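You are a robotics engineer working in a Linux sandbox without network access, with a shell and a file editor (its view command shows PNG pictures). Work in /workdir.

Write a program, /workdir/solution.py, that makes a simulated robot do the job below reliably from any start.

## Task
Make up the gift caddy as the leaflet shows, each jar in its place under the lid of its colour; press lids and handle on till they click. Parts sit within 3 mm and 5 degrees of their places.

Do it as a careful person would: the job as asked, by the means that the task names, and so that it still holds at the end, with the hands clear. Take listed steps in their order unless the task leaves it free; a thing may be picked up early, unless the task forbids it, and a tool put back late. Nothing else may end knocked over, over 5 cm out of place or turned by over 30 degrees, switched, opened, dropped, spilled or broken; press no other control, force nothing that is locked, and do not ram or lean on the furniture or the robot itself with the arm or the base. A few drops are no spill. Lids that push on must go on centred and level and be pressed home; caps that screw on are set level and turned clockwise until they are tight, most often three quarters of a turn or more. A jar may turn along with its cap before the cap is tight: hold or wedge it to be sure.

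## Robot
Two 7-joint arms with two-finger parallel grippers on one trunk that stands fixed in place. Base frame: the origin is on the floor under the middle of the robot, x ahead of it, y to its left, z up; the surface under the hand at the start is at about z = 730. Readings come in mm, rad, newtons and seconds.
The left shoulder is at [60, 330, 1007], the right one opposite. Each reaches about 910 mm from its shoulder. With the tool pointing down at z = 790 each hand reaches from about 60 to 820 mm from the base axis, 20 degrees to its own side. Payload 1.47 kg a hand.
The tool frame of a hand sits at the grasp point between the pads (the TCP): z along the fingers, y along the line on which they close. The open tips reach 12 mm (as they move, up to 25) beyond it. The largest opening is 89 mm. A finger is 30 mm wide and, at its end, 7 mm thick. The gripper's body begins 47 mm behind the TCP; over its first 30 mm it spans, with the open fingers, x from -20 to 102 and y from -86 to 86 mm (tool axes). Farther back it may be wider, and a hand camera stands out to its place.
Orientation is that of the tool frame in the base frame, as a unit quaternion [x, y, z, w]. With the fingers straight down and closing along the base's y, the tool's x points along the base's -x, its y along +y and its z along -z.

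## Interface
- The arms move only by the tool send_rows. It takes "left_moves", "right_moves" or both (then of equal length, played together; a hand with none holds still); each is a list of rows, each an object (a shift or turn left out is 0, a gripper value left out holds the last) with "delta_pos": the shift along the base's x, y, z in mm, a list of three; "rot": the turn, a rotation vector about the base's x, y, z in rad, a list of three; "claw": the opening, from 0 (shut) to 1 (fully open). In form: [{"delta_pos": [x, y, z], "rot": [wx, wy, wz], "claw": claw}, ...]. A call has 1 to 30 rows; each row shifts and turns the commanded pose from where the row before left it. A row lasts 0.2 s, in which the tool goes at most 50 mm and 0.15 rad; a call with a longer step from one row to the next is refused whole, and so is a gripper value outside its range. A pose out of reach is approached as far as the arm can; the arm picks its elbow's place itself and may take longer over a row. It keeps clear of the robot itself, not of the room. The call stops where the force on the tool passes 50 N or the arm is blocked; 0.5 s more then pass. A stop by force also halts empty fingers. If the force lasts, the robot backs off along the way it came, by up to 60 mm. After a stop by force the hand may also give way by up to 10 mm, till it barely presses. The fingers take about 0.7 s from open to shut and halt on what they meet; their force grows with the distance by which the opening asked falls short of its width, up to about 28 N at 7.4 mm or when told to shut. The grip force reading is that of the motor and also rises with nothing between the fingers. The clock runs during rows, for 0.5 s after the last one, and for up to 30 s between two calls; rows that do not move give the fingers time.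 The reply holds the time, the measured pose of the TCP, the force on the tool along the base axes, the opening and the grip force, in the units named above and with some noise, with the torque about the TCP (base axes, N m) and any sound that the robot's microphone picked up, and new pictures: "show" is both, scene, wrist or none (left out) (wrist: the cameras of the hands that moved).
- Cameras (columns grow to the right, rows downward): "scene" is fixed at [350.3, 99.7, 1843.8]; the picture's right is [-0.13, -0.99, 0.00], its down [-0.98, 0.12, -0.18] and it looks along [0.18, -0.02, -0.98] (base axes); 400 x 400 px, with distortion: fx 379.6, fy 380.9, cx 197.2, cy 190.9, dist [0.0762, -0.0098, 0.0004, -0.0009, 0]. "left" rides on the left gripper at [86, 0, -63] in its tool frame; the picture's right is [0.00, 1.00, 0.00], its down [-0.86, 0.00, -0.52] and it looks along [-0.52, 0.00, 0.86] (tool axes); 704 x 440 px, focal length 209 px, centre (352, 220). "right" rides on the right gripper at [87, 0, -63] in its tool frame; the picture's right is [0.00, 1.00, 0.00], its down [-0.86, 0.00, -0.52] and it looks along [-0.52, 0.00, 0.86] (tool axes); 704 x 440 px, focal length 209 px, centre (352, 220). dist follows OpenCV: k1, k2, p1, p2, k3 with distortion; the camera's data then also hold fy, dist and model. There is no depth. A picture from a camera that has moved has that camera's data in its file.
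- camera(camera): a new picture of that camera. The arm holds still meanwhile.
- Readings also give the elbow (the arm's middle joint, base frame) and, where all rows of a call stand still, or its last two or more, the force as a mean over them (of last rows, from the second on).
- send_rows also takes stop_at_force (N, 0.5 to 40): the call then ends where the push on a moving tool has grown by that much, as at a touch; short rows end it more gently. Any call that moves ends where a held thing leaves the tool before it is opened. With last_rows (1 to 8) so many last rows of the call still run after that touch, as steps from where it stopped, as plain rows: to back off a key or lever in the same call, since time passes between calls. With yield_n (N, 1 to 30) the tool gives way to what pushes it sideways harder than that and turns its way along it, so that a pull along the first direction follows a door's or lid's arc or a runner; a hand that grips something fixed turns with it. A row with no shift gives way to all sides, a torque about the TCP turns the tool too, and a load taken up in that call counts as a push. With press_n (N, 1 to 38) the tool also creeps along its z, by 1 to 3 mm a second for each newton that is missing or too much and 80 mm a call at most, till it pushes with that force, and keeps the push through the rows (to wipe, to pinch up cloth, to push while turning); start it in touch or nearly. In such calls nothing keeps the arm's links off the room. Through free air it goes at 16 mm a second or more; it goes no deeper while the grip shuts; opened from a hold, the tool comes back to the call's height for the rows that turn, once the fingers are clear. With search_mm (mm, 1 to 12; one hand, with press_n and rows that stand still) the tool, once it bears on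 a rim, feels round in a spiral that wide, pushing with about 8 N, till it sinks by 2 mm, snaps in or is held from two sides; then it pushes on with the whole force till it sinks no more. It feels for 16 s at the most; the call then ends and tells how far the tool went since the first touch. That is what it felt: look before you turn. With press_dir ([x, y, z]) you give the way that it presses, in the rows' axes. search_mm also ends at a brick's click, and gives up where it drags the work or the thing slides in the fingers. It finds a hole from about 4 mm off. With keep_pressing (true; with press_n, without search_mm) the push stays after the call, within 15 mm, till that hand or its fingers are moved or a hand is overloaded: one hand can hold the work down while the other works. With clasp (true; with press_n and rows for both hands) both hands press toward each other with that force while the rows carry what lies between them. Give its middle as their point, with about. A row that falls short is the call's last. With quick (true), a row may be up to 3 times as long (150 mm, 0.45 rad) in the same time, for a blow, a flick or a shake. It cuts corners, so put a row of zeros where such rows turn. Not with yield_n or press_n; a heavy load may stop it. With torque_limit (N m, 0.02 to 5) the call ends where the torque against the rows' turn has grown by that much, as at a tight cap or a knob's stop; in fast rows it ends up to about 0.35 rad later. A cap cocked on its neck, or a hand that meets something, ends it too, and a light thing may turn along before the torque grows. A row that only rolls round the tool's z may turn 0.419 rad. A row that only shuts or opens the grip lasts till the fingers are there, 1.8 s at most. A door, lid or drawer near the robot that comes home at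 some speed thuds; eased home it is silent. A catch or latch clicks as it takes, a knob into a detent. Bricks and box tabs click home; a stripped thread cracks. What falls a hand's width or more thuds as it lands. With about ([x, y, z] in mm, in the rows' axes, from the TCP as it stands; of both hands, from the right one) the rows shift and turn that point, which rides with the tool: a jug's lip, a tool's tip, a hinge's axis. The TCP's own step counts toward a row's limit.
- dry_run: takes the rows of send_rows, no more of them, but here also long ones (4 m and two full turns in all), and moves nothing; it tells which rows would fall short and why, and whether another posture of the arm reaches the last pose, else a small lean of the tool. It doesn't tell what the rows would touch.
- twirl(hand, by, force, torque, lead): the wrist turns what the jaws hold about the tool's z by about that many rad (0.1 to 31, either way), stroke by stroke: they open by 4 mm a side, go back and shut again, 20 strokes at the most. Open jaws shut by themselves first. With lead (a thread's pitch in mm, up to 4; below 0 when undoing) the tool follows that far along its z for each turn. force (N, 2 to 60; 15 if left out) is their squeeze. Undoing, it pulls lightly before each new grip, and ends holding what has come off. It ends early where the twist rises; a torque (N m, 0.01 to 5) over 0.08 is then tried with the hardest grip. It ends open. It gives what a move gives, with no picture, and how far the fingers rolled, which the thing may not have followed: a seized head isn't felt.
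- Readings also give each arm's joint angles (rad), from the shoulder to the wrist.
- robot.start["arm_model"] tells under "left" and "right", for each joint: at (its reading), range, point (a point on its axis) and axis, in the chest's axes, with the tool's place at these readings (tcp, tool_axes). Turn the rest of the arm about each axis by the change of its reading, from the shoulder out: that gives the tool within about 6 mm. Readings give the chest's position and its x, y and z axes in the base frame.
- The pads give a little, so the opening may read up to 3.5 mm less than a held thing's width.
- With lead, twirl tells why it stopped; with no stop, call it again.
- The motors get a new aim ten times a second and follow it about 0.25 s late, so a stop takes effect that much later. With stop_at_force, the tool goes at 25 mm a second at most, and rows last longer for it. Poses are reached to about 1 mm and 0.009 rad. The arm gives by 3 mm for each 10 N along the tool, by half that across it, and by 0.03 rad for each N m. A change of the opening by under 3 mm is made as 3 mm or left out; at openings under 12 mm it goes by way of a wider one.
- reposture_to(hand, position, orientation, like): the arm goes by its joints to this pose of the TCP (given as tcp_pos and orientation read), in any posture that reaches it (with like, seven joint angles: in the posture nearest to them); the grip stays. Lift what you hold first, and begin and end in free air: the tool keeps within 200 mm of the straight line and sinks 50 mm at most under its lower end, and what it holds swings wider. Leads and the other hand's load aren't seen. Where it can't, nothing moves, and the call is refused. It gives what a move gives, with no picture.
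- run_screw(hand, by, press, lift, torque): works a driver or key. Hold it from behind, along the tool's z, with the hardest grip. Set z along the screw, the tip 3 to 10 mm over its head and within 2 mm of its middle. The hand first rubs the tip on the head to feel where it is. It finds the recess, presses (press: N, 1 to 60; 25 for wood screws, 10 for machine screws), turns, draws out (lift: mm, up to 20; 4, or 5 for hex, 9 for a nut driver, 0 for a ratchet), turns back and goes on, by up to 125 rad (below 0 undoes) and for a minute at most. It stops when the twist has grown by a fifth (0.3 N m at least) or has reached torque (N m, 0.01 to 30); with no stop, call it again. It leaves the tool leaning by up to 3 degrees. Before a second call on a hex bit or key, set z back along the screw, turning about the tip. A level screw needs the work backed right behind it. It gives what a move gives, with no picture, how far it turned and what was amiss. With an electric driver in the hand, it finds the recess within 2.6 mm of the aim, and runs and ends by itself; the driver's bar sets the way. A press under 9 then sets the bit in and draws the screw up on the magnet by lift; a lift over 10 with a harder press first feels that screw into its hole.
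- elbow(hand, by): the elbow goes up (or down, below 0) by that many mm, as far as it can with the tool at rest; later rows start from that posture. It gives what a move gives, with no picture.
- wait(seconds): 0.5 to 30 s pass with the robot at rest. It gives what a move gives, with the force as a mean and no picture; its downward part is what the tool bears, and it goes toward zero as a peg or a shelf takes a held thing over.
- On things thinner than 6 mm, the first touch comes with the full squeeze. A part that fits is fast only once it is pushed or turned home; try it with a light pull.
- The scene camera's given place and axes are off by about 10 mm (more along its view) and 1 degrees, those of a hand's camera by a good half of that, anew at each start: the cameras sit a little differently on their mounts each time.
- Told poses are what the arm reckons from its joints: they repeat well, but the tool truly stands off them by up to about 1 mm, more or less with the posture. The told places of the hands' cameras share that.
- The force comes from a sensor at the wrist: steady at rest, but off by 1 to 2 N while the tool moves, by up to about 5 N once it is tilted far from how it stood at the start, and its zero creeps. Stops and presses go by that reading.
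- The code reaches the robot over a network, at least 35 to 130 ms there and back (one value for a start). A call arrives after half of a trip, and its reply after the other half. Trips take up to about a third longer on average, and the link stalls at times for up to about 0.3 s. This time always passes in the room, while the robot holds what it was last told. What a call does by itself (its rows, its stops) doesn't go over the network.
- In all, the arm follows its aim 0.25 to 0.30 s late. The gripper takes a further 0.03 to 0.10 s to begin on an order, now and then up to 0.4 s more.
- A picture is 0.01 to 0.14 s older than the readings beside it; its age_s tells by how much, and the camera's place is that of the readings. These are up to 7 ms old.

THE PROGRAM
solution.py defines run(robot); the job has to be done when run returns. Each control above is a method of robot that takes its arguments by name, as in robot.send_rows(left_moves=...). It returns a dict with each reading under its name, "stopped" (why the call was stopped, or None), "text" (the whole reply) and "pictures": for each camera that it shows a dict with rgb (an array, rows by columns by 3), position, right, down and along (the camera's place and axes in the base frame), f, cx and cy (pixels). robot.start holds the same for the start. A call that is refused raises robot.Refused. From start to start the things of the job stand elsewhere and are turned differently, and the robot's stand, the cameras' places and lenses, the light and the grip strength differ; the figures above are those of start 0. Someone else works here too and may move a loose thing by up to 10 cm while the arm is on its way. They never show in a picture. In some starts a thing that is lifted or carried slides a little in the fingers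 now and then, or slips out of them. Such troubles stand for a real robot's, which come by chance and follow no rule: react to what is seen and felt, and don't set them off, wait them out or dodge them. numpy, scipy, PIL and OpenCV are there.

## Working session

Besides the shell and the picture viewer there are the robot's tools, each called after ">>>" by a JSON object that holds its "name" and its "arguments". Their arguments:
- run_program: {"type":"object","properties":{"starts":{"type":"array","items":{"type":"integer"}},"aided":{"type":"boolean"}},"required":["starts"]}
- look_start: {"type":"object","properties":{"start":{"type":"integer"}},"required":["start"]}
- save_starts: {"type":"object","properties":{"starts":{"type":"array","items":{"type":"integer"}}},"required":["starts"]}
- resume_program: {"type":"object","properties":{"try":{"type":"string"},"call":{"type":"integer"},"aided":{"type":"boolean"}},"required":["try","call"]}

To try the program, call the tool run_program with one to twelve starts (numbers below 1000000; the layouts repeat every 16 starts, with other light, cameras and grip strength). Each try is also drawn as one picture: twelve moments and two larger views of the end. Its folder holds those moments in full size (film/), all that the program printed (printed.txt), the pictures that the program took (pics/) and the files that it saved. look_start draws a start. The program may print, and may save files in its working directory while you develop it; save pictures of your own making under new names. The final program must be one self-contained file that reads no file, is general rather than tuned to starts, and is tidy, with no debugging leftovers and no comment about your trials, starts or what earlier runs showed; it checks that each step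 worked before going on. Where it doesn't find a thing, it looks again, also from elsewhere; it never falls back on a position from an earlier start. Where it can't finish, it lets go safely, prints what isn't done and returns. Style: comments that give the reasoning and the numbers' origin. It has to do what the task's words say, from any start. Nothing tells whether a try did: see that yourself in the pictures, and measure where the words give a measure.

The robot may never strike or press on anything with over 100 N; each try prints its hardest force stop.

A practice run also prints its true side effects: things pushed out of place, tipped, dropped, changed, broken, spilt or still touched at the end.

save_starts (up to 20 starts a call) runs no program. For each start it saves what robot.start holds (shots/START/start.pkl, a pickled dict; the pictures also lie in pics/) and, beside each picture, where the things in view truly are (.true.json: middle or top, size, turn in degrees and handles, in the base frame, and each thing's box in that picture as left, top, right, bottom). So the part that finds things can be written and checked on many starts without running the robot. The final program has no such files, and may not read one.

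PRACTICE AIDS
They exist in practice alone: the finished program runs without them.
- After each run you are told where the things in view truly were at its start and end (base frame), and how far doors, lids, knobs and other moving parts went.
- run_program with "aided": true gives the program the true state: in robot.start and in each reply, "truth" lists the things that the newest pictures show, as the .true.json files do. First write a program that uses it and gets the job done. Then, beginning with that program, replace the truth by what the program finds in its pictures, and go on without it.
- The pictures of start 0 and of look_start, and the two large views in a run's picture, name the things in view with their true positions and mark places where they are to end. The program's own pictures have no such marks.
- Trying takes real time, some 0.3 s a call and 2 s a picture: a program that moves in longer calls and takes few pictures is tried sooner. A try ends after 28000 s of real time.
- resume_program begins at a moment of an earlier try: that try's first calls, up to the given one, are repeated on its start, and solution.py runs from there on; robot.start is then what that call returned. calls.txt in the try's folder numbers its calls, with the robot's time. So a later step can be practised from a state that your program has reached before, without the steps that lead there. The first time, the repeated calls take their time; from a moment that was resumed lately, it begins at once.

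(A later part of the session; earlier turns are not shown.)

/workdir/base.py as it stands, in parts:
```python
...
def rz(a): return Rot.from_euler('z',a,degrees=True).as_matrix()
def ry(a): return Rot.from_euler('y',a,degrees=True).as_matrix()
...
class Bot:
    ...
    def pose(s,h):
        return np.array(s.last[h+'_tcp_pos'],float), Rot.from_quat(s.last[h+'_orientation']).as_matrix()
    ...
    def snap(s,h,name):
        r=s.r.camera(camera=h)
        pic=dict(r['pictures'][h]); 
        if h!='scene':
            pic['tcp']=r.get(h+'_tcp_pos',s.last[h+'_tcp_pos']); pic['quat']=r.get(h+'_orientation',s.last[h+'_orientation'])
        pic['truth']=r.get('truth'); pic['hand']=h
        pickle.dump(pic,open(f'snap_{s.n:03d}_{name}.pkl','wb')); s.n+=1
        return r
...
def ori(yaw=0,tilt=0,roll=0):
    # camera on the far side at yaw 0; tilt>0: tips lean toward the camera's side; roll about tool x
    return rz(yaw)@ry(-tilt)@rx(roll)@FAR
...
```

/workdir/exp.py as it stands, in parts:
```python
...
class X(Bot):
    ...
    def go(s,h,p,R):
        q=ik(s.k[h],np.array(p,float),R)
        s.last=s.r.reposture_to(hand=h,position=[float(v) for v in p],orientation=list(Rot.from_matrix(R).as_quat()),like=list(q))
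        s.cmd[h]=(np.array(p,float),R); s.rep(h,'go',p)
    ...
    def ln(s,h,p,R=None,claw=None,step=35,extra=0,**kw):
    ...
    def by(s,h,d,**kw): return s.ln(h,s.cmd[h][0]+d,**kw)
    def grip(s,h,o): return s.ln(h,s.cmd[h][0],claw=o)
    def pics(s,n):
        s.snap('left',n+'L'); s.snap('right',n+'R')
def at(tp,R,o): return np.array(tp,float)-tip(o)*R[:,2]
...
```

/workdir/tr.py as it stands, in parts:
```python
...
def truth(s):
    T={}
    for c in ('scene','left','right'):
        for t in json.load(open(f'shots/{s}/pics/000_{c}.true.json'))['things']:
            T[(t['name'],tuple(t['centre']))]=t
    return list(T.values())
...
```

```bash
cd /workdir && cat solution.py | tail -120; ls runs; ls runs/008*; cat ba.py | head -120
```

```text
        s.r=robot; s.last=robot.start; s.n=0; s.log=[]
    def pose(s,h):
        return np.array(s.last[h+'_tcp_pos'],float), Rot.from_quat(s.last[h+'_orientation']).as_matrix()
    def move(s,h,p,R=None,claw=None,step=40,astep=0.12,**kw):
        p0,R0=s.pose(h)
        if R is None: R=R0
        d=np.array(p,float)-p0; w=Rot.from_matrix(R@R0.T).as_rotvec()
        n=int(max(1,np.ceil(np.linalg.norm(d)/step),np.ceil(np.linalg.norm(w)/astep)))
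        row={'delta_pos':list(d/n),'rot':list(w/n)}
        if claw is not None: row['claw']=claw
        while n>0:
            k=min(n,30); n-=k
            s.last=s.r.send_rows(**{h+'_moves':[row]*k},**kw)
            if s.last['stopped']: print('STOPPED',s.last['stopped']); break
        p1,R1=s.pose(h)
        print(h,'to',np.round(p,1),'err',np.round(p1-p,1),np.round(np.degrees(Rot.from_matrix(R1@R.T).as_rotvec()),2),'F',s.last[h+'_force'],'q',s.last[h+'_joint angles'])
        return s.last
    def snap(s,h,name):
        r=s.r.camera(camera=h)
        pic=dict(r['pictures'][h]); 
        if h!='scene':
            pic['tcp']=r.get(h+'_tcp_pos',s.last[h+'_tcp_pos']); pic['quat']=r.get(h+'_orientation',s.last[h+'_orientation'])
        pic['truth']=r.get('truth'); pic['hand']=h
        pickle.dump(pic,open(f'snap_{s.n:03d}_{name}.pkl','wb')); s.n+=1
        return r
    def look(s,h,name,target,dist,yaw=0,pitch=0,**kw):
        # put camera axis through target at distance dist; pitch>0 tilts tool forward
        R=rz(yaw)@ry(-pitch)@DOWN
        cam=np.array(target,float)-dist*R@np.array([-0.5165,0,0.8563])
        p=cam-R@np.array([86,0,-63.])
        s.move(h,p,R,**kw)
        return s.snap(h,name)
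FAR=np.array([[1.,0,0],[0,-1,0],[0,0,-1]])
def ori(yaw=0,tilt=0,roll=0):
    # camera on the far side at yaw 0; tilt>0: tips lean toward the camera's side; roll about tool x
    return rz(yaw)@ry(-tilt)@rx(roll)@FAR
def view(b,h,name,target,dist,yaw=0,tilt=0,roll=0):
    R=ori(yaw,tilt,roll)
    cam=np.array(target,float)-dist*R@np.array([-0.5165,0,0.8563])
    p=cam-R@np.array([86,0,-63.])
    b.move(h,p,R)
    return b.snap(h,name)
import numpy as np,pickle
from scipy.spatial.transform import Rotation as Rot
class Kin:
    def __init__(s,start,h):
        m=start['arm_model'][h]; s.at=np.array(m['at']); s.lim=np.array(m['range'])
        C=np.array(start['chest axes']).T; c=np.array(start['chest position'])
        s.pt=np.array(m['point'])@C.T+c; s.ax=np.array(m['axis'])@C.T; s.ax/=np.linalg.norm(s.ax,axis=1)[:,None]
        s.tcp=C@np.array(m['tcp'])+c; s.R=C@np.array(m['tool_axes']).T
    def fk(s,q):
        R=np.eye(3); t=np.zeros(3); P=[];A=[]
        Rs=Rot.from_rotvec(s.ax*(np.array(q)-s.at)[:,None]).as_matrix()
        for i in range(7):
            P.append(R@s.pt[i]+t); A.append(R@s.ax[i])
            t=t+R@(s.pt[i]-Rs[i]@s.pt[i]); R=R@Rs[i]
        return R@s.tcp+t,R@s.R,np.array(P),np.array(A)
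AM={'arm_model': {'left': {'at': [1.18194, -0.28501, -0.76411, 1.97397, -0.19914, 1.38021, -2.66494], 'range': [[-3.05433, 3.05433], [-2.02458, 2.05949], [-3.05433, 3.05433], [-0.05236, 3.15905], [-3.05433, 3.05433], [-1.65806, 3.10669], [-3.05433, 3.05433]], 'point': [[60.0, 330.0, 0.0], [60.0, 330.0, 0.0], [28.8, 406.2, 281.2], [76.2, 386.3, 291.8], [394.8, 239.0, 301.4], [394.8, 239.0, 301.4], [462.3, 204.1, 204.4]], 'axis': [[0.0, 0.0, -1.0], [0.9254, 0.3791, 0.0], [0.1066, -0.2602, -0.9597], [0.4165, 0.8881, -0.1945], [-0.8723, 0.4507, 0.1898], [0.459, 0.8885, -0.0003], [0.0005, 0.0, 1.0]], 'slides': [False, False, False, False, False, False, False], 'tcp': [462.2, 204.1, 54.6], 'tool_axes': [[-1.0, 0.0002, 0.0005], [0.0002, 1.0, 0.0], [-0.0005, 0.0, -1.0]]}, 'right': {'at': [-0.91281, 0.71908, 1.49889, 1.73922, -0.72937, 1.39661, -2.42636], 'range': [[-3.05433, 3.05433], [-2.02458, 2.05949], [-3.05433, 3.05433], [-0.05236, 3.15905], [-3.05433, 3.05433], [-1.65806, 3.10669], [-3.05433, 3.05433]], 'point': [[60.0, -330.0, 0.0], [60.0, -330.0, 0.0], [178.0, -482.7, 220.5], [221.2, -452.9, 218.0], [517.2, -264.0, 215.7], [517.2, -264.0, 215.7], [574.5, -214.0, 118.7]], 'axis': [[0.0, 0.0, 1.0], [0.7913, 0.6115, 0.0], [0.4028, -0.5212, 0.7524], [-0.402, 0.6378, 0.657], [0.7432, 0.6464, -0.1728], [-0.6562, 0.7546, 0.0009], [-0.0002, 0.001, -1.0]], 'slides': [False, False, False, False, False, False, False], 'tcp': [574.5, -213.9, -31.1], 'tool_axes': [[-1.0, -0.0005, 0.0002], [-0.0005, 1.0, 0.001], [-0.0002, 0.001, -1.0]]}}, 'chest axes': [[1.0, -0.0002, 0.0], [0.0002, 1.0, 0.0], [0.0, 0.0, 1.0]], 'chest position': [-0.0, 0.1, 1007.1]}
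def ik(k,p,R):
    o=p-247*R[:,2]-k.pt[0]; az=np.arctan2(o[1],o[0]); s=np.sign(k.ax[0][2])
    yaw=np.arctan2(R[0,1],-R[1,1])
    q=np.array([s*az,0.4,0,1.8,0,1.0,-s*((yaw-az+np.pi)%(2*np.pi)-np.pi)])
    for it in range(200):
        p0,R0,P,A=k.fk(q)
        J=np.vstack([np.cross(A,p0-P).T/1000,A.T]); e=np.r_[(p-p0)/1000,Rot.from_matrix(R@R0.T).as_rotvec()]
        dq=J.T@np.linalg.solve(J@J.T+1e-5*np.eye(6),e); q+=dq*min(1,0.2/(abs(dq).max()+1e-9))
    return q
def tip(o):
    y=35.465-(88.8-o)/2; return 12.2+np.sqrt(55**2-y*y)-42.04
class X(Bot):
    def __init__(s,robot):
        super().__init__(robot); s.k={h:Kin(AM,h) for h in('left','right')}; s.cmd={h:s.pose(h) for h in s.k}
    def go(s,h,p,R):
        q=ik(s.k[h],np.array(p,float),R)
        s.last=s.r.reposture_to(hand=h,position=[float(v) for v in p],orientation=list(Rot.from_matrix(R).as_quat()),like=list(q))
        s.cmd[h]=(np.array(p,float),R); s.rep(h,'go',p)
    def rep(s,h,tag,p):
        r=s.last; print(f"{r['t']} {h[0]} {tag} {np.round(p,1)} e{np.round(s.pose(h)[0]-p,1)} F{r[h+'_force']} T{r[h+'_wrist_torque']} o{r[h+'_opening']} g{r[h+'_finger_force']}",(r['stopped'] or '')[:70],[ (k,v) for k,v in r.items() if not k.startswith(('left','right','chest','stopped')) and k not in ('t','text','pictures')])
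    def ln(s,h,p,R=None,claw=None,step=35,extra=0,**kw):
        p0,R0=s.cmd[h]; R=R0 if R is None else R; p=np.array(p,float)
        d=p-p0; w=Rot.from_matrix(R@R0.T).as_rotvec()
        n=int(max(1,np.ceil(np.linalg.norm(d)/step),np.ceil(np.linalg.norm(w)/0.12)))
        row={'delta_pos':list(d/n),'rot':list(w/n)}
        if claw is not None: row['claw']=claw/88.8
        s.last=s.r.send_rows(**{h+'_moves':[row]*n+[{}]*extra},**kw)
        s.cmd[h]=s.pose(h) if s.last['stopped'] or 'press_n' in kw else (p,R)
        s.rep(h,'ln',p); return s.last
    def by(s,h,d,**kw): return s.ln(h,s.cmd[h][0]+d,**kw)
    def grip(s,h,o): return s.ln(h,s.cmd[h][0],claw=o)
    def pics(s,n):
        s.snap('left',n+'L'); s.snap('right',n+'R')
def at(tp,R,o): return np.array(tp,float)-tip(o)*R[:,2]
U=np.array([0,0,1.])
def run(robot):
    np.set_printoptions(precision=3,suppress=True,linewidth=150)
    print('arm_model' in robot.start)
    b=X(robot); L='left'; Rr='right'
    b.ln(L,[450,250,1000])
    for c,(x,y,gx,gy,t,h,yp,off) in dict(green=(594,-104,756,8,20,Rr,0,0),blue=(723,-121,685,80,20,Rr,0,1.5),pink=(408,-28,684,152,5,L,-45,3)).items():
        R=ori(yp,t); zt=732.5+15*np.sin(np.radians(t)); p=at([x,y,zt],R,58)
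        b.grip(h,78); b.go(h,p+110*U,R); b.ln(h,p+50*U); b.snap(h,'preLid'+c); b.ln(h,p,stop_at_force=5); b.grip(h,0)
        b.by(h,110*U,step=20); R=ori(45 if h==Rr else -45,t); g=at([gx+off,gy,806+zt-730],R,58); b.ln(h,g+40*U,R); b.snap(h,'hovLid'+c)
        b.ln(h,g+3*U,step=15); b.ln(h,g-16*U,step=2,stop_at_force=4)
        for i in range(6): 
            r=b.by(h,-2*U,extra=2)
            if r[h+'_force'][2]>38: break
        print(r['text'][-200:])
        b.by(h,5*U); b.grip(h,66); b.by(h,60*U); b.snap(h,'doneLid'+c)
        b.go(h,[480,220 if h==L else -200,1000],ori(0))
    # card
    R=rz(0)@ry(-8)@ori(-90,0); p=at([810,325+20,790],R,3)
    b.grip(L,24); b.go(L,p+60*U,R); b.snap(L,'preCard'); b.ln(L,p,stop_at_force=5); b.grip(L,0); b.snap(L,'gripCard')
    b.by(L,30*U,step=5); b.by(L,60*U); R=ori(-90,0); g=at([720.5-76-2.5,100,790],R,3); b.ln(L,g+60*U,R)
    b.go(Rr,[540,-70,900],ori(-130,-30)); b.pics('hovCard'); b.ln(L,g+22*U,stop_at_force=4); b.pics('hovCard2'); b.ln(L,g-3*U,step=2,stop_at_force=4); b.grip(L,10); b.by(L,60*U); b.pics('doneCard')
    b.go(L,[450,250,1000],ori(0)); b.go(Rr,[480,-200,1000],ori(0))
    R=ori(0,38); p=at([655-10,-290,873],R,16)+14*R[:,2]
    b.grip(Rr,50); b.go(Rr,p+60*U,R); b.snap(Rr,'preHan'); b.ln(Rr,p,stop_at_force=5); b.grip(Rr,0); b.snap(Rr,'gripHan')
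    b.by(Rr,60*U,step=10); b.snap(Rr,'upHan')
    b.ln(Rr,[560,-150,1000],ori(90,38)); 
    b.go(L,[480,130,900],ori(160,-40)); b.pics('midHan')
002_start4
003_start0
004_start0
005_start0
006_start0
007_start0
008_start0
calls.txt
film
film.png
pics
printed.txt
snap_000_preLidgreen.pkl
snap_001_hovLidgreen.pkl
snap_002_doneLidgreen.pkl
snap_003_preLidblue.pkl
snap_004_hovLidblue.pkl
snap_005_doneLidblue.pkl
snap_006_preLidpink.pkl
snap_007_hovLidpink.pkl
snap_008_doneLidpink.pkl
snap_009_preCard.pkl
snap_010_gripCard.pkl
snap_011_hovCardL.pkl
snap_012_hovCardR.pkl
snap_013_hovCard2L.pkl
snap_014_hovCard2R.pkl
solution.py
import numpy as np,pickle,cv2,glob,itertools
from scipy.spatial.transform import Rotation as Rot
from scipy.optimize import least_squares
from scipy.sparse import lil_matrix
def camR(p):
    R=np.array([p['right'],p['down'],p['along']]).T
    u,_,vt=np.linalg.svd(R); return u@vt
def feats(p):
    g=cv2.cvtColor(p['rgb'],cv2.COLOR_RGB2GRAY)
    m=np.full(g.shape,255,np.uint8); m[335:]=0
    k,d=cv2.SIFT_create(contrastThreshold=0.02,enable_precise_upscale=True).detectAndCompute(g,m)
    d=np.sqrt(d/(d.sum(1,keepdims=True)+1e-9))
    return np.array([x.pt for x in k]),d
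def rays(uv,R,f=209.1,c=(351.5,219.5)):
    d=np.c_[(uv-c)/f,np.ones(len(uv))]; d/=np.linalg.norm(d,axis=1)[:,None]; return d@R.T
def tri(c1,d1,c2,d2):
    b=c2-c1; a=(d1*d2).sum(1); e=(d1*b).sum(-1); g=(d2*b).sum(-1); den=1-a*a+1e-9
    s=(e-a*g)/den; t=(a*e-g)/den
    P=c1+s[:,None]*d1; Q=c2+t[:,None]*d2
    n=np.cross(d1,d2); n/=np.linalg.norm(n,axis=1)[:,None]+1e-12
    return (P+Q)/2,(n*b).sum(-1),s,t
def matches(ps):
    F=[feats(p) for p in ps]; M=[]
    for i,j in itertools.combinations(range(len(ps)),2):
        if np.linalg.norm(ps[i]['position']-ps[j]['position'])<30: continue
        mm=cv2.BFMatcher().knnMatch(F[i][1],F[j][1],k=2)
        ab=np.array([(a.queryIdx,a.trainIdx) for a,b in mm if a.distance<0.75*b.distance])
        if len(ab)==0: continue
        u,v=F[i][0][ab[:,0]],F[j][0][ab[:,1]]
        P,e,s,t=tri(ps[i]['position'],rays(u,camR(ps[i])),ps[j]['position'],rays(v,camR(ps[j])))
        ok=(abs(e)<25)&(s>60)&(t>60)&(P[:,2]>700)&(P[:,2]<1100)&(np.linalg.norm(u-v,axis=1)>4)
        M+=[(i,j,*a,*b) for a,b in zip(u[ok],v[ok])]
    return np.array(M)
def solve(ps,M,free=(1,1,1),sv=(0.4,0.001)):
    I,J=M[:,0].astype(int),M[:,1].astype(int); n=len(ps)
    C=np.array([p['position'] for p in ps]); R=np.array([camR(p) for p in ps])
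    def poses(x):
        v=x[10:].reshape(n,6)
        Rr=Rot.from_rotvec(v[:,3:]).as_matrix()@R
        return C+v[:,:3]+R@x[:3],Rr@Rot.from_rotvec(x[3:6]).as_matrix()
    def ray(uv,x):
        q=(uv-(351.5+x[7],219.5+x[8]))/(209.1+x[6]); q=q*(1+x[9]*(q*q).sum(1,keepdims=True))
        d=np.c_[q,np.ones(len(q))]; return d/np.linalg.norm(d,axis=1)[:,None]
    def res(x,raw=False):
        c,r=poses(x)
        d1=np.einsum('nij,nj->ni',r[I],ray(M[:,2:4],x)); d2=np.einsum('nij,nj->ni',r[J],ray(M[:,4:6],x))
        P,e,s,t=tri(c[I],d1,c[J],d2); e=e/np.hypot(s,t)*209
        if raw: return P,e
        v=x[10:].reshape(n,6)
        e=e/sc; e=np.sign(e)*np.sqrt(np.log1p(e*e))*sc/0.3
        return np.r_[e,x[:3]/8,x[3:6]/0.02,x[6]/(5 if free[0] else .01),x[7:9]/(5 if free[1] else .01),x[9]/(.05 if free[2] else 1e-5),v[:,:3].ravel()/sv[0],v[:,3:].ravel()/sv[1]]
    x=np.zeros(10+6*n)
    for sc in (8,3,1,0.5):
        x=least_squares(res,x,x_scale='jac',max_nfev=15).x
    P,e=res(x,True)
    return x,P,e,poses(x)
if __name__=='__main__':
    np.set_printoptions(precision=3,suppress=True,linewidth=150)
    fs=sorted(glob.glob('runs/00[34]_start0/snap*pkl')); A=[dict(pickle.load(open(f,'rb')),name=f.split('_')[-1][:-4]+f[7]) for f in fs]
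    out={}
    for h in('left','right'):
        ps=[p for p in A if p['hand']==h and 'claw' not in p['name']]
        M=matches(ps); print(h,len(ps),len(M))
        for free in ((1,1,1),(0,0,0)):
            x,P,e,(c,r)=solve(ps,M,free)
            print(x[:3],np.degrees(x[3:6]),x[6:10],np.mean(abs(e)<1),np.median(abs(e)), x[10:].reshape(-1,6).std(0))
        for p,a,b in zip(ps,c,r): out[h[0]+'_'+p['name']]=dict(rgb=p['rgb'],c=a,R=b)
    pickle.dump(out,open('cal0.pkl','wb')); print(list(out))
```

View /workdir/runs/008_start0/film.png

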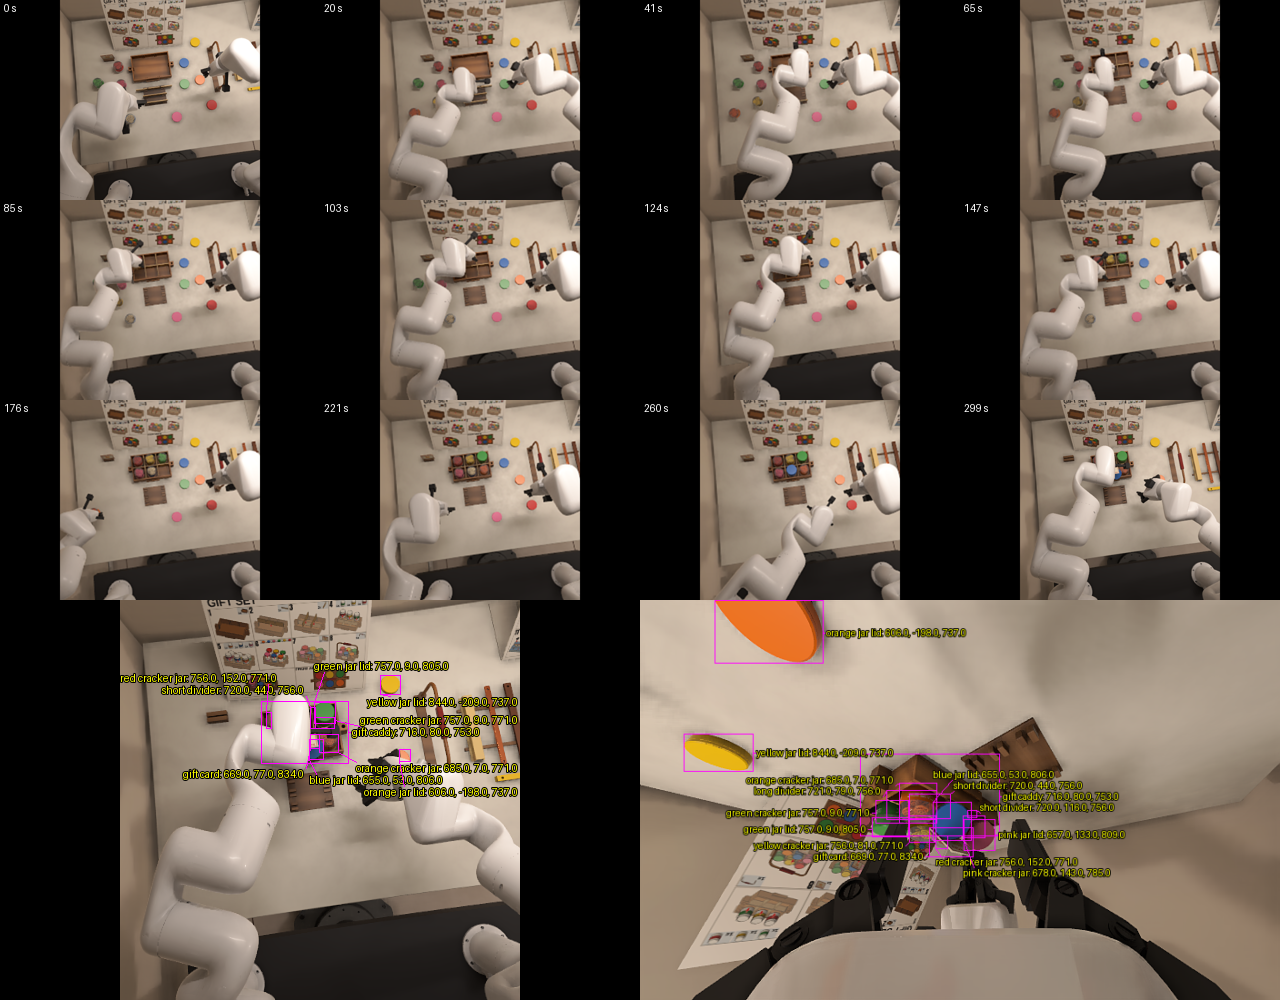

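```bash
cd /workdir && cat tr.py show.py ortho.py; python -c "
from tr import *
import json
for s in range(16):
    t=truth(s)
    print(s,{k:(v if not isinstance(v,dict) else [v.get(x) for x in v if x not in('box','name')]) for k,v in t.items() if any(w in k for w in('handle','caddy','card'))})
" | cut -c1-700; cat runs/008_start0/printed.txt | head -40 | cut -c1-220
```

```text
import json,pickle,glob
def truth(s):
    T={}
    for c in ('scene','left','right'):
        for t in json.load(open(f'shots/{s}/pics/000_{c}.true.json'))['things']:
            T[(t['name'],tuple(t['centre']))]=t
    return list(T.values())
if __name__=='__main__':
  for s in range(16):
    d=pickle.load(open(f'shots/{s}/start.pkl','rb'))
    print('---',s,d['left_tcp_pos'],d['right_tcp_pos'],d['left_orientation'],d['right_orientation'],d['chest position'], d['pictures']['scene']['position'],d['pictures']['left']['f'],d['pictures']['right']['f'],d['pictures']['left'].get('dist'))
    print('; '.join(f"{t['name'].replace(' cracker','').replace(' jar lid','L').replace(' jar','J')} {int(t['centre'][0])},{int(t['centre'][1])},{int(t['centre'][2])}" + (f" y{t['yaw']}" if 'jar' not in t['name'] else '') for t in truth(s)))
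import sys,pickle,cv2,numpy as np
def load(f):
    return pickle.load(open(f,'rb'))
def show(f,out,scale=2,crop=None,flip=True,gain=1.0):
    im=load(f)['rgb'] if f.endswith('pkl') else cv2.imread(f)[...,::-1]
    if flip: im=im[::-1,::-1]
    if crop: im=im[crop[1]:crop[3],crop[0]:crop[2]]
    im=np.clip(im*gain,0,255).astype(np.uint8)
    im=cv2.resize(np.ascontiguousarray(im),None,fx=scale,fy=scale,interpolation=cv2.INTER_CUBIC)
    cv2.imwrite(out,im[...,::-1])
import glob
def sheet(run,names,out='v/sheet.png',cols=3,sc=0.75,gain=1.25):
    ims=[]
    for n in names:
        f=sorted(glob.glob(f'runs/{run}*/snap*_{n}.pkl'))[0] if not n.endswith('png') else n
        im=load(f)['rgb'] if f.endswith('pkl') else cv2.imread(f)[...,::-1]
        im=cv2.resize((255*(im/255.)**(1/gain)).astype(np.uint8),None,fx=sc,fy=sc,interpolation=cv2.INTER_AREA if sc<1 else cv2.INTER_CUBIC)
        cv2.putText(im,n.split('/')[-1],(3,12),0,0.45,(0,0,255),1); ims.append(im)
    while len(ims)%cols: ims.append(ims[0]*0)
    cv2.imwrite(out,np.vstack([np.hstack(ims[i:i+cols]) for i in range(0,len(ims),cols)])[...,::-1])
import numpy as np,pickle,cv2
V=pickle.load(open('cal0.pkl','rb'))
def proj(v,P):
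    q=(np.asarray(P,float)-v['c'])@v['R']; z=np.maximum(q[...,2],1e-3)
    return np.stack([351.5+209.1*q[...,0]/z,219.5+209.1*q[...,1]/z],-1)
def plane(v,o,a,b,ra,rb,s=8,grid=10,gain=1.4):
    # picture of plane o + u a + w b ; u to the right, w up
    u=np.arange(ra[0],ra[1],1/s); w=np.arange(rb[1],rb[0],-1/s)
    P=np.array(o)+u[None,:,None]*np.array(a)+w[:,None,None]*np.array(b)
    m=proj(v,P).astype(np.float32)
    im=cv2.remap(v['rgb'],m[...,0],m[...,1],cv2.INTER_CUBIC); im=np.clip(255*(im/255.)**(1/gain),0,255).astype(np.uint8)
    for g in np.arange(np.ceil(ra[0]/grid)*grid,ra[1],grid):
        x=int(round((g-ra[0])*s)); im[::4,x]=(0,255,255); cv2.putText(im,f'{g:.0f}',(x+1,10),0,0.35,(0,0,255),1)
    for g in np.arange(np.ceil(rb[0]/grid)*grid,rb[1],grid):
        y=min(int(round((rb[1]-g)*s)),len(w)-1); im[y,::4]=(0,255,255); cv2.putText(im,f'{g:.0f}',(1,y-1),0,0.35,(0,0,255),1)
    return im
def save(n,im): cv2.imwrite('v/'+n+'.png',np.ascontiguousarray(im[...,::-1]))
True
191.8 l ln [ 450.  250. 1000.] e[-0.7  0.3  0.2] F[0.1, 0.3, 0.0] T[-0.01, 0.03, -0.01] o62.4 g0.0  []
192.8 r ln [ 520.2 -219.3  999.9] e[ 0.1 -0.4  0.1] F[0.0, 0.6, 0.2] T[-0.09, 0.01, 0.01] o78.0 g0.0  []
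194.6 r go [ 586.7 -104.   867.7] e[-0.2 -0.4 -0.3] F[-0.1, 0.7, 0.0] T[-0.1, -0.03, -0.02] o78.0 g0.0  []
195.6 r ln [ 586.7 -104.   807.7] e[ 0.8  0.  -0.1] F[0.0, 0.5, -0.5] T[-0.06, -0.04, -0.01] o78.0 g0.1  []
198.3 r ln [ 586.7 -104.   757.7] e[0.1 0.  0.2] F[-0.1, 0.7, 0.0] T[-0.09, -0.02, -0.01] o78.0 g0.2  []
200.1 r ln [ 586.7 -104.   757.7] e[-0.2 -0.2 -0.2] F[-0.1, 0.3, 0.1] T[-0.02, -0.03, 0.01] o57.6 g28.0  []
201.9 r ln [ 586.7 -104.   867.7] e[-0.8 -0.2 -0.9] F[0.0, 0.3, -0.3] T[-0.04, -0.01, -0.01] o57.6 g28.4  []
203.9 r ln [750.8   2.8 873.7] e[-0.2  0.6  0.6] F[-0.3, 0.6, 0.2] T[-0.1, -0.02, -0.03] o57.6 g27.7  []
205.2 r ln [750.8   2.8 836.7] e[-0.3  0.3  0.2] F[0.0, 0.0, 0.3] T[-0.02, 0.02, 0.01] o57.6 g27.7  []
208.0 r ln [750.8   2.8 817.7] e[0.3 0.5 7.1] F[-0.2, 0.4, 0.8] T[-0.08, 0.0, -0.01] o57.6 g27.9 stopped in row 10 (right hand): the force on the tool changed by as mu []
209.2 r ln [751.1   3.3 822.8] e[-0.5  0.2  1.9] F[0.1, 0.4, 2.9] T[-0.06, -0.02, -0.02] o57.6 g27.7  []
210.4 r ln [751.1   3.3 820.8] e[0.  0.2 3.8] F[-0.9, -0.2, 4.9] T[-0.07, 0.03, -0.01] o57.6 g27.4  []
211.7 r ln [751.1   3.3 818.8] e[0.  0.  5.8] F[-0.4, 0.2, 6.5] T[-0.03, 0.04, 0.0] o57.6 g27.5  []
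212.9 r ln [751.1   3.3 816.8] e[0.7 0.  7.7] F[-1.7, -0.1, 8.0] T[0.0, 0.02, -0.01] o57.6 g27.4  []
214.1 r ln [751.1   3.3 814.8] e[1.2 0.1 9.7] F[-2.4, -0.2, 10.1] T[-0.04, 0.05, -0.01] o57.6 g27.6  []
215.4 r ln [751.1   3.3 812.8] e[ 1.4  0.3 11.7] F[-2.2, -0.6, 11.8] T[-0.02, 0.06, -0.01] o57.6 g28.2  []
bow: [321.8, -240.8, 1116.9]
right joints allow a turn about the tool's z of: [3.665, -2.967]
chest position: [-0.3, 0.1, 1007.1]
chest axes: [[1.0, 0.0, 0.0004], [0.0, 1.0, 0.0], [-0.0004, 0.0, 1.0]]
216.3 r ln [751.1   3.3 817.8] e[1.2 0.3 6.8] F[0.0, 0.4, 6.9] T[0.02, -0.04, -0.01] o57.6 g27.9  []
217.7 r ln [751.1   3.3 817.8] e[1.  0.1 6.9] F[0.2, 0.4, 0.2] T[-0.09, 0.04, 0.0] o66.9 g0.1  []
218.7 r ln [751.1   3.3 877.8] e[-1.6  0.2 -1.4] F[0.1, 0.8, -0.5] T[-0.11, 0.02, -0.01] o66.9 g0.0  []
221.0 r go [ 480 -200 1000] e[-0.6 -0.8 -0.5] F[-0.1, 0.8, 0.0] T[-0.12, 0.0, 0.01] o66.9 g0.0  []
222.1 r ln [ 480. -200. 1000.] e[-0.2  0.2  0.1] F[0.2, 0.6, 0.3] T[-0.09, 0.04, 0.0] o77.7 g0.1  []
223.8 r go [ 715.7 -121.   867.7] e[0.5 0.2 0.5] F[0.3, 0.3, 0.2] T[-0.03, 0.04, -0.01] o77.7 g0.1  []
224.8 r ln [ 715.7 -121.   807.7] e[0.2 0.  1.1] F[-0.3, 0.6, 0.6] T[-0.08, -0.05, -0.02] o77.7 g0.0  []
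227.5 r ln [ 715.7 -121.   757.7] e[-0.4  0.1 -0.3] F[0.6, 0.1, -0.3] T[-0.01, 0.06, 0.02] o77.7 g0.2  []
229.5 r ln [ 715.7 -121.   757.7] e[-0.2  0.3 -0.2] F[0.3, 0.4, -0.2] T[-0.06, 0.02, -0.01] o57.6 g27.8  []
231.3 r ln [ 715.7 -121.   867.7] e[ 0.  -0.4  0.2] F[-0.2, 0.3, 0.0] T[-0.05, -0.04, 0.0] o57.6 g27.5  []
233.4 r ln [681.3  74.8 873.7] e[0.1 0.3 0.4] F[0.0, 0.7, 0.6] T[-0.16, 0.02, -0.02] o57.6 g27.5  []
234.7 r ln [681.3  74.8 836.7] e[ 0.1  0.2 -0.3] F[-0.1, 0.2, 0.1] T[-0.04, 0.0, 0.01] o57.6 g27.8  []
236.4 r ln [681.3  74.8 817.7] e[ 0.2  0.4 15.1] F[-0.3, 0.5, 0.1] T[-0.1, -0.02, -0.02] o57.6 g27.7 stopped in row 5 (right hand): the force on the tool changed by as muc []
237.6 r ln [681.5  75.2 830.8] e[-0.5  0.4  1.8] F[0.1, 0.5, 2.6] T[-0.04, 0.05, 0.0] o57.6 g27.6  []
238.8 r ln [681.5  75.2 828.8] e[-0.3  0.1  3.8] F[0.0, 0.7, 3.8] T[0.0, 0.06, -0.01] o57.6 g27.9  []
240.1 r ln [681.5  75.2 826.8] e[-0.5  0.1  0.5] F[-0.1, 0.7, 0.5] T[-0.12, 0.05, 0.0] o57.6 g27.9  []
241.3 r ln [681.5  75.2 824.8] e[-0.1  0.4  2.1] F[-0.2, 0.7, 2.4] T[-0.04, -0.02, 0.0] o57.6 g28.1  []
242.5 r ln [681.5  75.2 822.8] e[ 0.2 -0.2  2.5] F[-0.6, 0.2, 3.1] T[0.01, -0.08, 0.0] o57.6 g27.9  []
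243.7 r ln [681.5  75.2 820.8] e[0.9 0.1 4.6] F[-0.8, 0.2, 4.7] T[-0.04, -0.06, 0.0] o57.6 g28.3  []Traceback (most recent call last):
  File "<string>", line 6, in <module>
    print(s,{k:(v if not isinstance(v,dict) else [v.get(x) for x in v if x not in('box','name')]) for k,v in t.items() if any(w in k for w in('handle','caddy','card'))})
                                                                                                             ^^^^^^^
AttributeError: 'list' object has no attribute 'items'
```

```bash
cd /workdir && python - <<'E'
import json
from tr import *
for t in truth(0): print(t)
print([ (s,t['centre'],t['yaw'] if 'yaw' in t else '') for s in range(16) for t in truth(s) if 'handle' in t['name']])
E
sed -i 's/n=int(max(1,np.ceil(np.linalg.norm(d)\/step),np.ceil(np.linalg.norm(w)\/0.12)))$/n=min(28,int(max(1,np.ceil(np.linalg.norm(d)\/step),np.ceil(np.linalg.norm(w)\/0.12))))/' exp.py
cat base.py am.py exp.py > solution.py; cat >> solution.py <<'E'
def run(robot):
    np.set_printoptions(precision=3,suppress=True,linewidth=150)
    b=X(robot); L='left'; Rr='right'
    b.ln(L,[450,250,1000])
    for c,(x,y,gx,gy,t,h,yp,mode) in dict(green=(594,-104,756,8,20,Rr,0,0),blue=(723,-121,685,80,20,Rr,0,1),orange=(606,-198,685,8,10,Rr,0,2)).items():
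        R=ori(yp,t); zt=732.5+15*np.sin(np.radians(t)); p=at([x,y,zt],R,58)
        b.grip(h,78); b.go(h,p+110*U,R); b.ln(h,p+50*U); b.ln(h,p,stop_at_force=5); b.grip(h,0)
        b.by(h,110*U,step=20); R=ori(45 if h==Rr else -45,t); g=at([gx,gy,806+zt-730],R,58); b.ln(h,g+40*U,R)
        b.ln(h,g+3*U,step=15); b.ln(h,g-16*U,step=2,stop_at_force=4)
        if mode==0:
            for f in (15,22,30,38):
                r=b.by(h,0*U,extra=8,press_n=f,press_dir=[0,0,-1]); print('TXT',r['text'][:160].replace('\n','|'))
        if mode==1:
            for i in range(7):
                r=b.by(h,-6*U,extra=2)
                if r[h+'_force'][2]>38 or r['stopped']: break
            b.ln(h,b.pose(h)[0])
        b.grip(h,66); b.by(h,60*U); b.snap(h,'doneLid'+c)
        if mode==2:
            b.grip(h,0); g=at([gx,gy,812],R,0); b.ln(h,g+15*U); b.ln(h,g-6*U,step=2,stop_at_force=4)
            for f in (15,22,30,38):
                r=b.by(h,0*U,extra=8,press_n=f,press_dir=[0,0,-1]); print('TXT',r['text'][:160].replace('\n','|'))
            b.by(h,60*U); b.snap(h,'doneLid'+c)
        b.go(h,[480,220 if h==L else -200,1000],ori(0))
    # card
    R=rz(0)@ry(-8)@ori(-90,0); p=at([810,325+22,790],R,3)
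    b.grip(L,24); b.go(L,p+60*U,R); b.ln(L,p,stop_at_force=5); b.grip(L,0); b.snap(L,'gripCard')
    b.by(L,30*U,step=5); b.by(L,80*U); g=at([720.5-76-2.5,102,790],R,3); b.ln(L,g+110*U,R); b.ln(L,g+50*U,R)
    b.go(Rr,[480,-90,880],ori(-140,-35)); b.pics('hovCard'); b.ln(L,g+22*U,stop_at_force=4); b.pics('hovCard2'); b.ln(L,g-8*U,step=2,stop_at_force=4); b.grip(L,10); b.by(L,60*U); b.pics('doneCard')
    b.go(L,[450,250,1000],ori(0)); b.go(Rr,[480,-200,1000],ori(0))
    R=ori(0,38); p=at([655-10,-290,873],R,16)+14*R[:,2]
    b.grip(Rr,50); b.go(Rr,p+60*U,R); b.snap(Rr,'preHan'); b.ln(Rr,p,stop_at_force=5); b.grip(Rr,0); b.snap(Rr,'gripHan')
    b.by(Rr,60*U,step=10); b.snap(Rr,'upHan'); 
    R=ori(90,38); g=at([720.5,70,873],R,16)+14*R[:,2]
    b.by(Rr,60*U,step=20); b.ln(Rr,g+110*U,R); b.ln(Rr,g+55*U,R)
    b.go(L,[520,300,900],ori(130,-35)); b.pics('hovHan')
    b.ln(Rr,g-10*U,step=3,stop_at_force=4); b.pics('inHan')
    for f in (10,20,30,38):
        r=b.by(Rr,0*U,extra=8,press_n=f,press_dir=[0,0,-1]); print('TXT',r['text'][:160].replace('\n','|'))
    b.pics('doneHan')
E
```

```text
{'name': 'gift caddy', 'centre': [716.0, 80.0, 753.0], 'size': [268.0, 160.0, 46.0], 'yaw': -90.0, 'tilt': 0, 'foot_top_z': [730.0, 776.0], 'box': [433, 195, 613, 282]}
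{'name': 'long divider', 'centre': [590.0, 80.0, 754.0], 'size': [210.0, 4.0, 40.0], 'yaw': -90.0, 'tilt': 0, 'foot_top_z': [734.0, 774.0], 'box': [471, 167, 633, 179]}
{'name': 'short divider', 'centre': [510.0, 80.0, 754.0], 'size': [138.0, 4.0, 40.0], 'yaw': -90.0, 'tilt': 0, 'foot_top_z': [734.0, 774.0], 'box': [515, 110, 650, 116]}
{'name': 'short divider', 'centre': [550.0, 80.0, 754.0], 'size': [138.0, 4.0, 40.0], 'yaw': -90.0, 'tilt': 0, 'foot_top_z': [734.0, 774.0], 'box': [504, 141, 628, 150]}
{'name': 'red cracker jar', 'centre': [742.0, 268.0, 765.0], 'size': [54.0, 54.0, 70.0], 'yaw': 173.0, 'tilt': 0, 'foot_top_z': [730.0, 800.0], 'box': [583, 233, 654, 279]}
{'name': 'yellow cracker jar', 'centre': [538.0, 293.0, 765.0], 'size': [54.0, 54.0, 70.0], 'yaw': -156.0, 'tilt': 0, 'foot_top_z': [730.0, 800.0], 'box': [674, 114, 704, 156]}
{'name': 'green cracker jar', 'centre': [659.0, 391.0, 765.0], 'size': [54.0, 54.0, 70.0], 'yaw': 43.0, 'tilt': 0, 'foot_top_z': [730.0, 800.0], 'box': [677, 192, 704, 229]}
{'name': 'pink cracker jar', 'centre': [633.0, 262.0, 765.0], 'size': [54.0, 54.0, 70.0], 'yaw': 178.0, 'tilt': 0, 'foot_top_z': [730.0, 800.0], 'box': [613, 178, 704, 227]}
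{'name': 'blue cracker jar', 'centre': [431.0, 234.0, 765.0], 'size': [54.0, 54.0, 70.0], 'yaw': -166.0, 'tilt': 0, 'foot_top_z': [730.0, 800.0], 'box': [696, 35, 704, 64]}
{'name': 'orange cracker jar', 'centre': [491.0, 425.0, 765.0], 'size': [54.0, 54.0, 70.0], 'yaw': -156.0, 'tilt': 0, 'foot_top_z': [730.0, 800.0]}
{'name': 'gift card', 'centre': [810.0, 325.0, 768.0], 'size': [70.0, 3.0, 68.0], 'yaw': -90.0, 'tilt': 0, 'foot_top_z': [734.0, 802.0], 'box': [587, 270, 661, 297]}
{'name': 'red jar lid', 'centre': [449.0, -240.0, 737.0], 'size': [58.0, 58.0, 14.0], 'yaw': -152.0, 'tilt': 0, 'foot_top_z': [730.0, 744.0], 'box': [301, 19, 351, 83]}
{'name': 'yellow jar lid', 'centre': [844.0, -209.0, 737.0], 'size': [58.0, 58.0, 14.0], 'yaw': 31.0, 'tilt': 0, 'foot_top_z': [730.0, 744.0], 'box': [339, 273, 366, 297]}
{'name': 'green jar lid', 'centre': [594.0, -104.0, 737.0], 'size': [58.0, 58.0, 14.0], 'yaw': -96.0, 'tilt': 0, 'foot_top_z': [730.0, 744.0], 'box': [401, 152, 441, 191]}
{'name': 'pink jar lid', 'centre': [408.0, -28.0, 737.0], 'size': [58.0, 58.0, 14.0], 'yaw': 45.0, 'tilt': 0, 'foot_top_z': [730.0, 744.0], 'box': [487, 0, 550, 43]}
{'name': 'blue jar lid', 'centre': [723.0, -121.0, 737.0], 'size': [58.0, 58.0, 14.0], 'yaw': -73.0, 'tilt': 0, 'foot_top_z': [730.0, 744.0], 'box': [383, 225, 416, 254]}
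[]
```

>>> {"name": "resume_program", "arguments": {"try": "007_start0", "call": 127}}

```text
start 0: the program ran to its end; ended at 349 s after 106 calls; force stops 0; side effects: caddy handle is still touched; picture: runs/009_start0/film.png
truly, at the start (base frame, mm): gift caddy middle [716.0, 80.0, 753.0], turned -90.0 degrees; long divider middle [590.0, 80.0, 754.0], turned -90.0 degrees; short divider middle [510.0, 80.0, 754.0], turned -90.0 degrees; short divider middle [550.0, 80.0, 754.0], turned -90.0 degrees; red cracker jar middle [742.0, 268.0, 765.0], turned 173.0 degrees; yellow cracker jar middle [538.0, 293.0, 765.0], turned -156.0 degrees; green cracker jar middle [659.0, 391.0, 765.0], turned 43.0 degrees; pink cracker jar middle [633.0, 262.0, 765.0], turned 178.0 degrees; blue cracker jar middle [431.0, 234.0, 765.0], turned -166.0 degrees; orange cracker jar middle [491.0, 425.0, 765.0], turned -156.0 degrees; gift card middle [810.0, 325.0, 768.0], turned -90.0 degrees; red jar lid middle [449.0, -240.0, 737.0], turned -152.0 degrees; yellow jar lid middle [844.0, -209.0, 737.0], turned 31.0 degrees; green jar lid middle [594.0, -104.0, 737.0], turned -96.0 degrees; pink jar lid middle [408.0, -28.0, 737.0], turned 45.0 degrees; blue jar lid middle [723.0, -121.0, 737.0], turned -73.0 degrees
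truly, at the end (base frame, mm): gift caddy middle [717.0, 80.0, 753.0], turned -90.0 degrees; long divider middle [721.0, 80.0, 756.0], turned -90.0 degrees; short divider middle [721.0, 116.0, 756.0], turned 0.0 degrees; short divider middle [721.0, 44.0, 756.0], turned 0.0 degrees; red cracker jar middle [757.0, 152.0, 771.0], turned 148.0 degrees; yellow cracker jar middle [757.0, 81.0, 771.0], turned 179.0 degrees; pink cracker jar middle [684.0, 153.0, 771.0], turned 153.0 degrees; blue cracker jar middle [687.0, 83.0, 771.0], turned 165.0 degrees; orange cracker jar middle [691.0, 12.0, 771.0], turned 179.0 degrees; gift card middle [603.0, 79.0, 735.0], turned -90.0 degrees; red jar lid middle [449.0, -240.0, 737.0], turned -152.0 degrees; green jar lid middle [761.0, 11.0, 803.0], turned -57.0 degrees; pink jar lid middle [408.0, -28.0, 737.0], turned 45.0 degrees; blue jar lid middle [687.0, 83.0, 803.0], turned -33.0 degrees; orange jar lid middle [691.0, 12.0, 803.0], turned -152.0 degrees; carrying handle middle [724.0, 85.0, 842.0], turned 90.0 degrees
4  [('stops so far', 1)]
319.4 r ln [ 480. -200. 1000.] e[ 0.   0.  -0.5] F[0.1, 0.9, -0.6] T[-0.15, 0.03, 0.01] o50.4 g0.1  [('stops so far', 1)]
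321.5 r go [ 638.1 -290.   941.8] e[ 0.3  0.6 -0.4] F[-0.4, 1.1, -0.1] T[-0.13, -0.08, -0.07] o50.4 g0.1  [('stops so far', 1)]
324.8 r ln [ 638.1 -290.   881.8] e[-0.2  0.4  0. ] F[-0.3, 0.5, -0.1] T[-0.06, -0.06, -0.02] o50.4 g0.1  [('stops so far', 1)]
326.0 r ln [ 638.1 -290.   881.8] e[-0.3  0.4 -0.1] F[-0.4, 0.5, -0.1] T[-0.05, -0.06, -0.01] o15.9 g28.3  [('stops so far', 1)]
327.9 r ln [ 638.1 -290.   941.8] e[0.1 1.  0.4] F[-0.4, 0.9, -0.4] T[-0.09, -0.06, -0.05] o15.9 g27.9  [('stops so far', 1)]
329.2 r ln [ 638.1 -290.  1001.8] e[-0.2  0.5 -0.1] F[0.0, 0.8, -0.9] T[-0.1, -0.05, -0.05] o15.9 g28.2  [('stops so far', 1)]
332.9 r ln [720.5  63.1 991.8] e[-1.6  1.  -0.9] F[-0.5, 1.0, -0.7] T[-0.13, 0.0, -0.01] o15.9 g27.9  [('stops so far', 1)]
334.1 r ln [720.5  63.1 936.8] e[-0.1 -0.   0. ] F[0.1, 0.7, -0.7] T[-0.12, 0.06, 0.03] o15.9 g27.7  [('stops so far', 1)]
336.3 l go [520 300 900] e[ 0.2  0.6 -0.2] F[-0.2, 1.0, 0.0] T[-0.09, -0.03, -0.04] o9.9 g0.0  [('stops so far', 1)]
339.0 r ln [720.5  63.1 871.8] e[ 0.7 -0.3 44.9] F[-0.2, 0.4, 0.3] T[-0.09, 0.03, 0.01] o15.9 g28.0 stopped in row 10 (right hand): the force on the tool changed by as mu [('stops so far', 1)]
341.6 r ln [721.2  62.8 916.7] e[ 0.1  0.  -0.2] F[-1.3, -0.3, 10.2] T[-0.2, 0.16, 0.02] o15.9 g28.1  [('stops so far', 1)]
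TXT t: 341.6|left_tcp_pos: [519.9, 299.2, 900.6]|left_orientation: [0.405, 0.864, -0.126, 0.273]|left_force: [-0.3, 0.7, -0.2]|left_mean force: [-0.28, 0.72, -0.23]
344.0 r ln [721.3  62.8 916.5] e[ 1.9  0.  -0.6] F[-1.9, -2.0, 19.2] T[0.02, 0.3, 0.02] o16.5 g27.7  [('stops so far', 1)]
TXT t: 344.0|left_tcp_pos: [519.7, 299.2, 900.7]|left_orientation: [0.405, 0.864, -0.126, 0.273]|left_force: [-0.3, 0.7, -0.1]|left_mean force: [-0.31, 0.75, -0.23]
346.4 r ln [723.2  62.8 915.9] e[ 1.6  0.4 -3.2] F[-2.7, -1.7, 28.2] T[0.24, 0.34, 0.03] o16.5 g28.2  [('stops so far', 1)]
TXT t: 346.4|left_tcp_pos: [519.5, 299.1, 900.8]|left_orientation: [0.405, 0.864, -0.126, 0.273]|left_force: [-0.3, 0.7, -0.3]|left_mean force: [-0.3, 0.73, -0.26]|
348.8 r ln [724.8  63.2 912.7] e[  1.7   1.6 -27.3] F[-0.5, 1.3, 27.9] T[0.01, 0.13, -0.06] o16.5 g27.6  [('stops so far', 1)]
TXT t: 348.8|left_tcp_pos: [519.5, 299.2, 900.8]|left_orientation: [0.405, 0.864, -0.126, 0.273]|left_force: [-0.3, 0.6, -0.1]|left_mean force: [-0.25, 0.64, -0.15]
```

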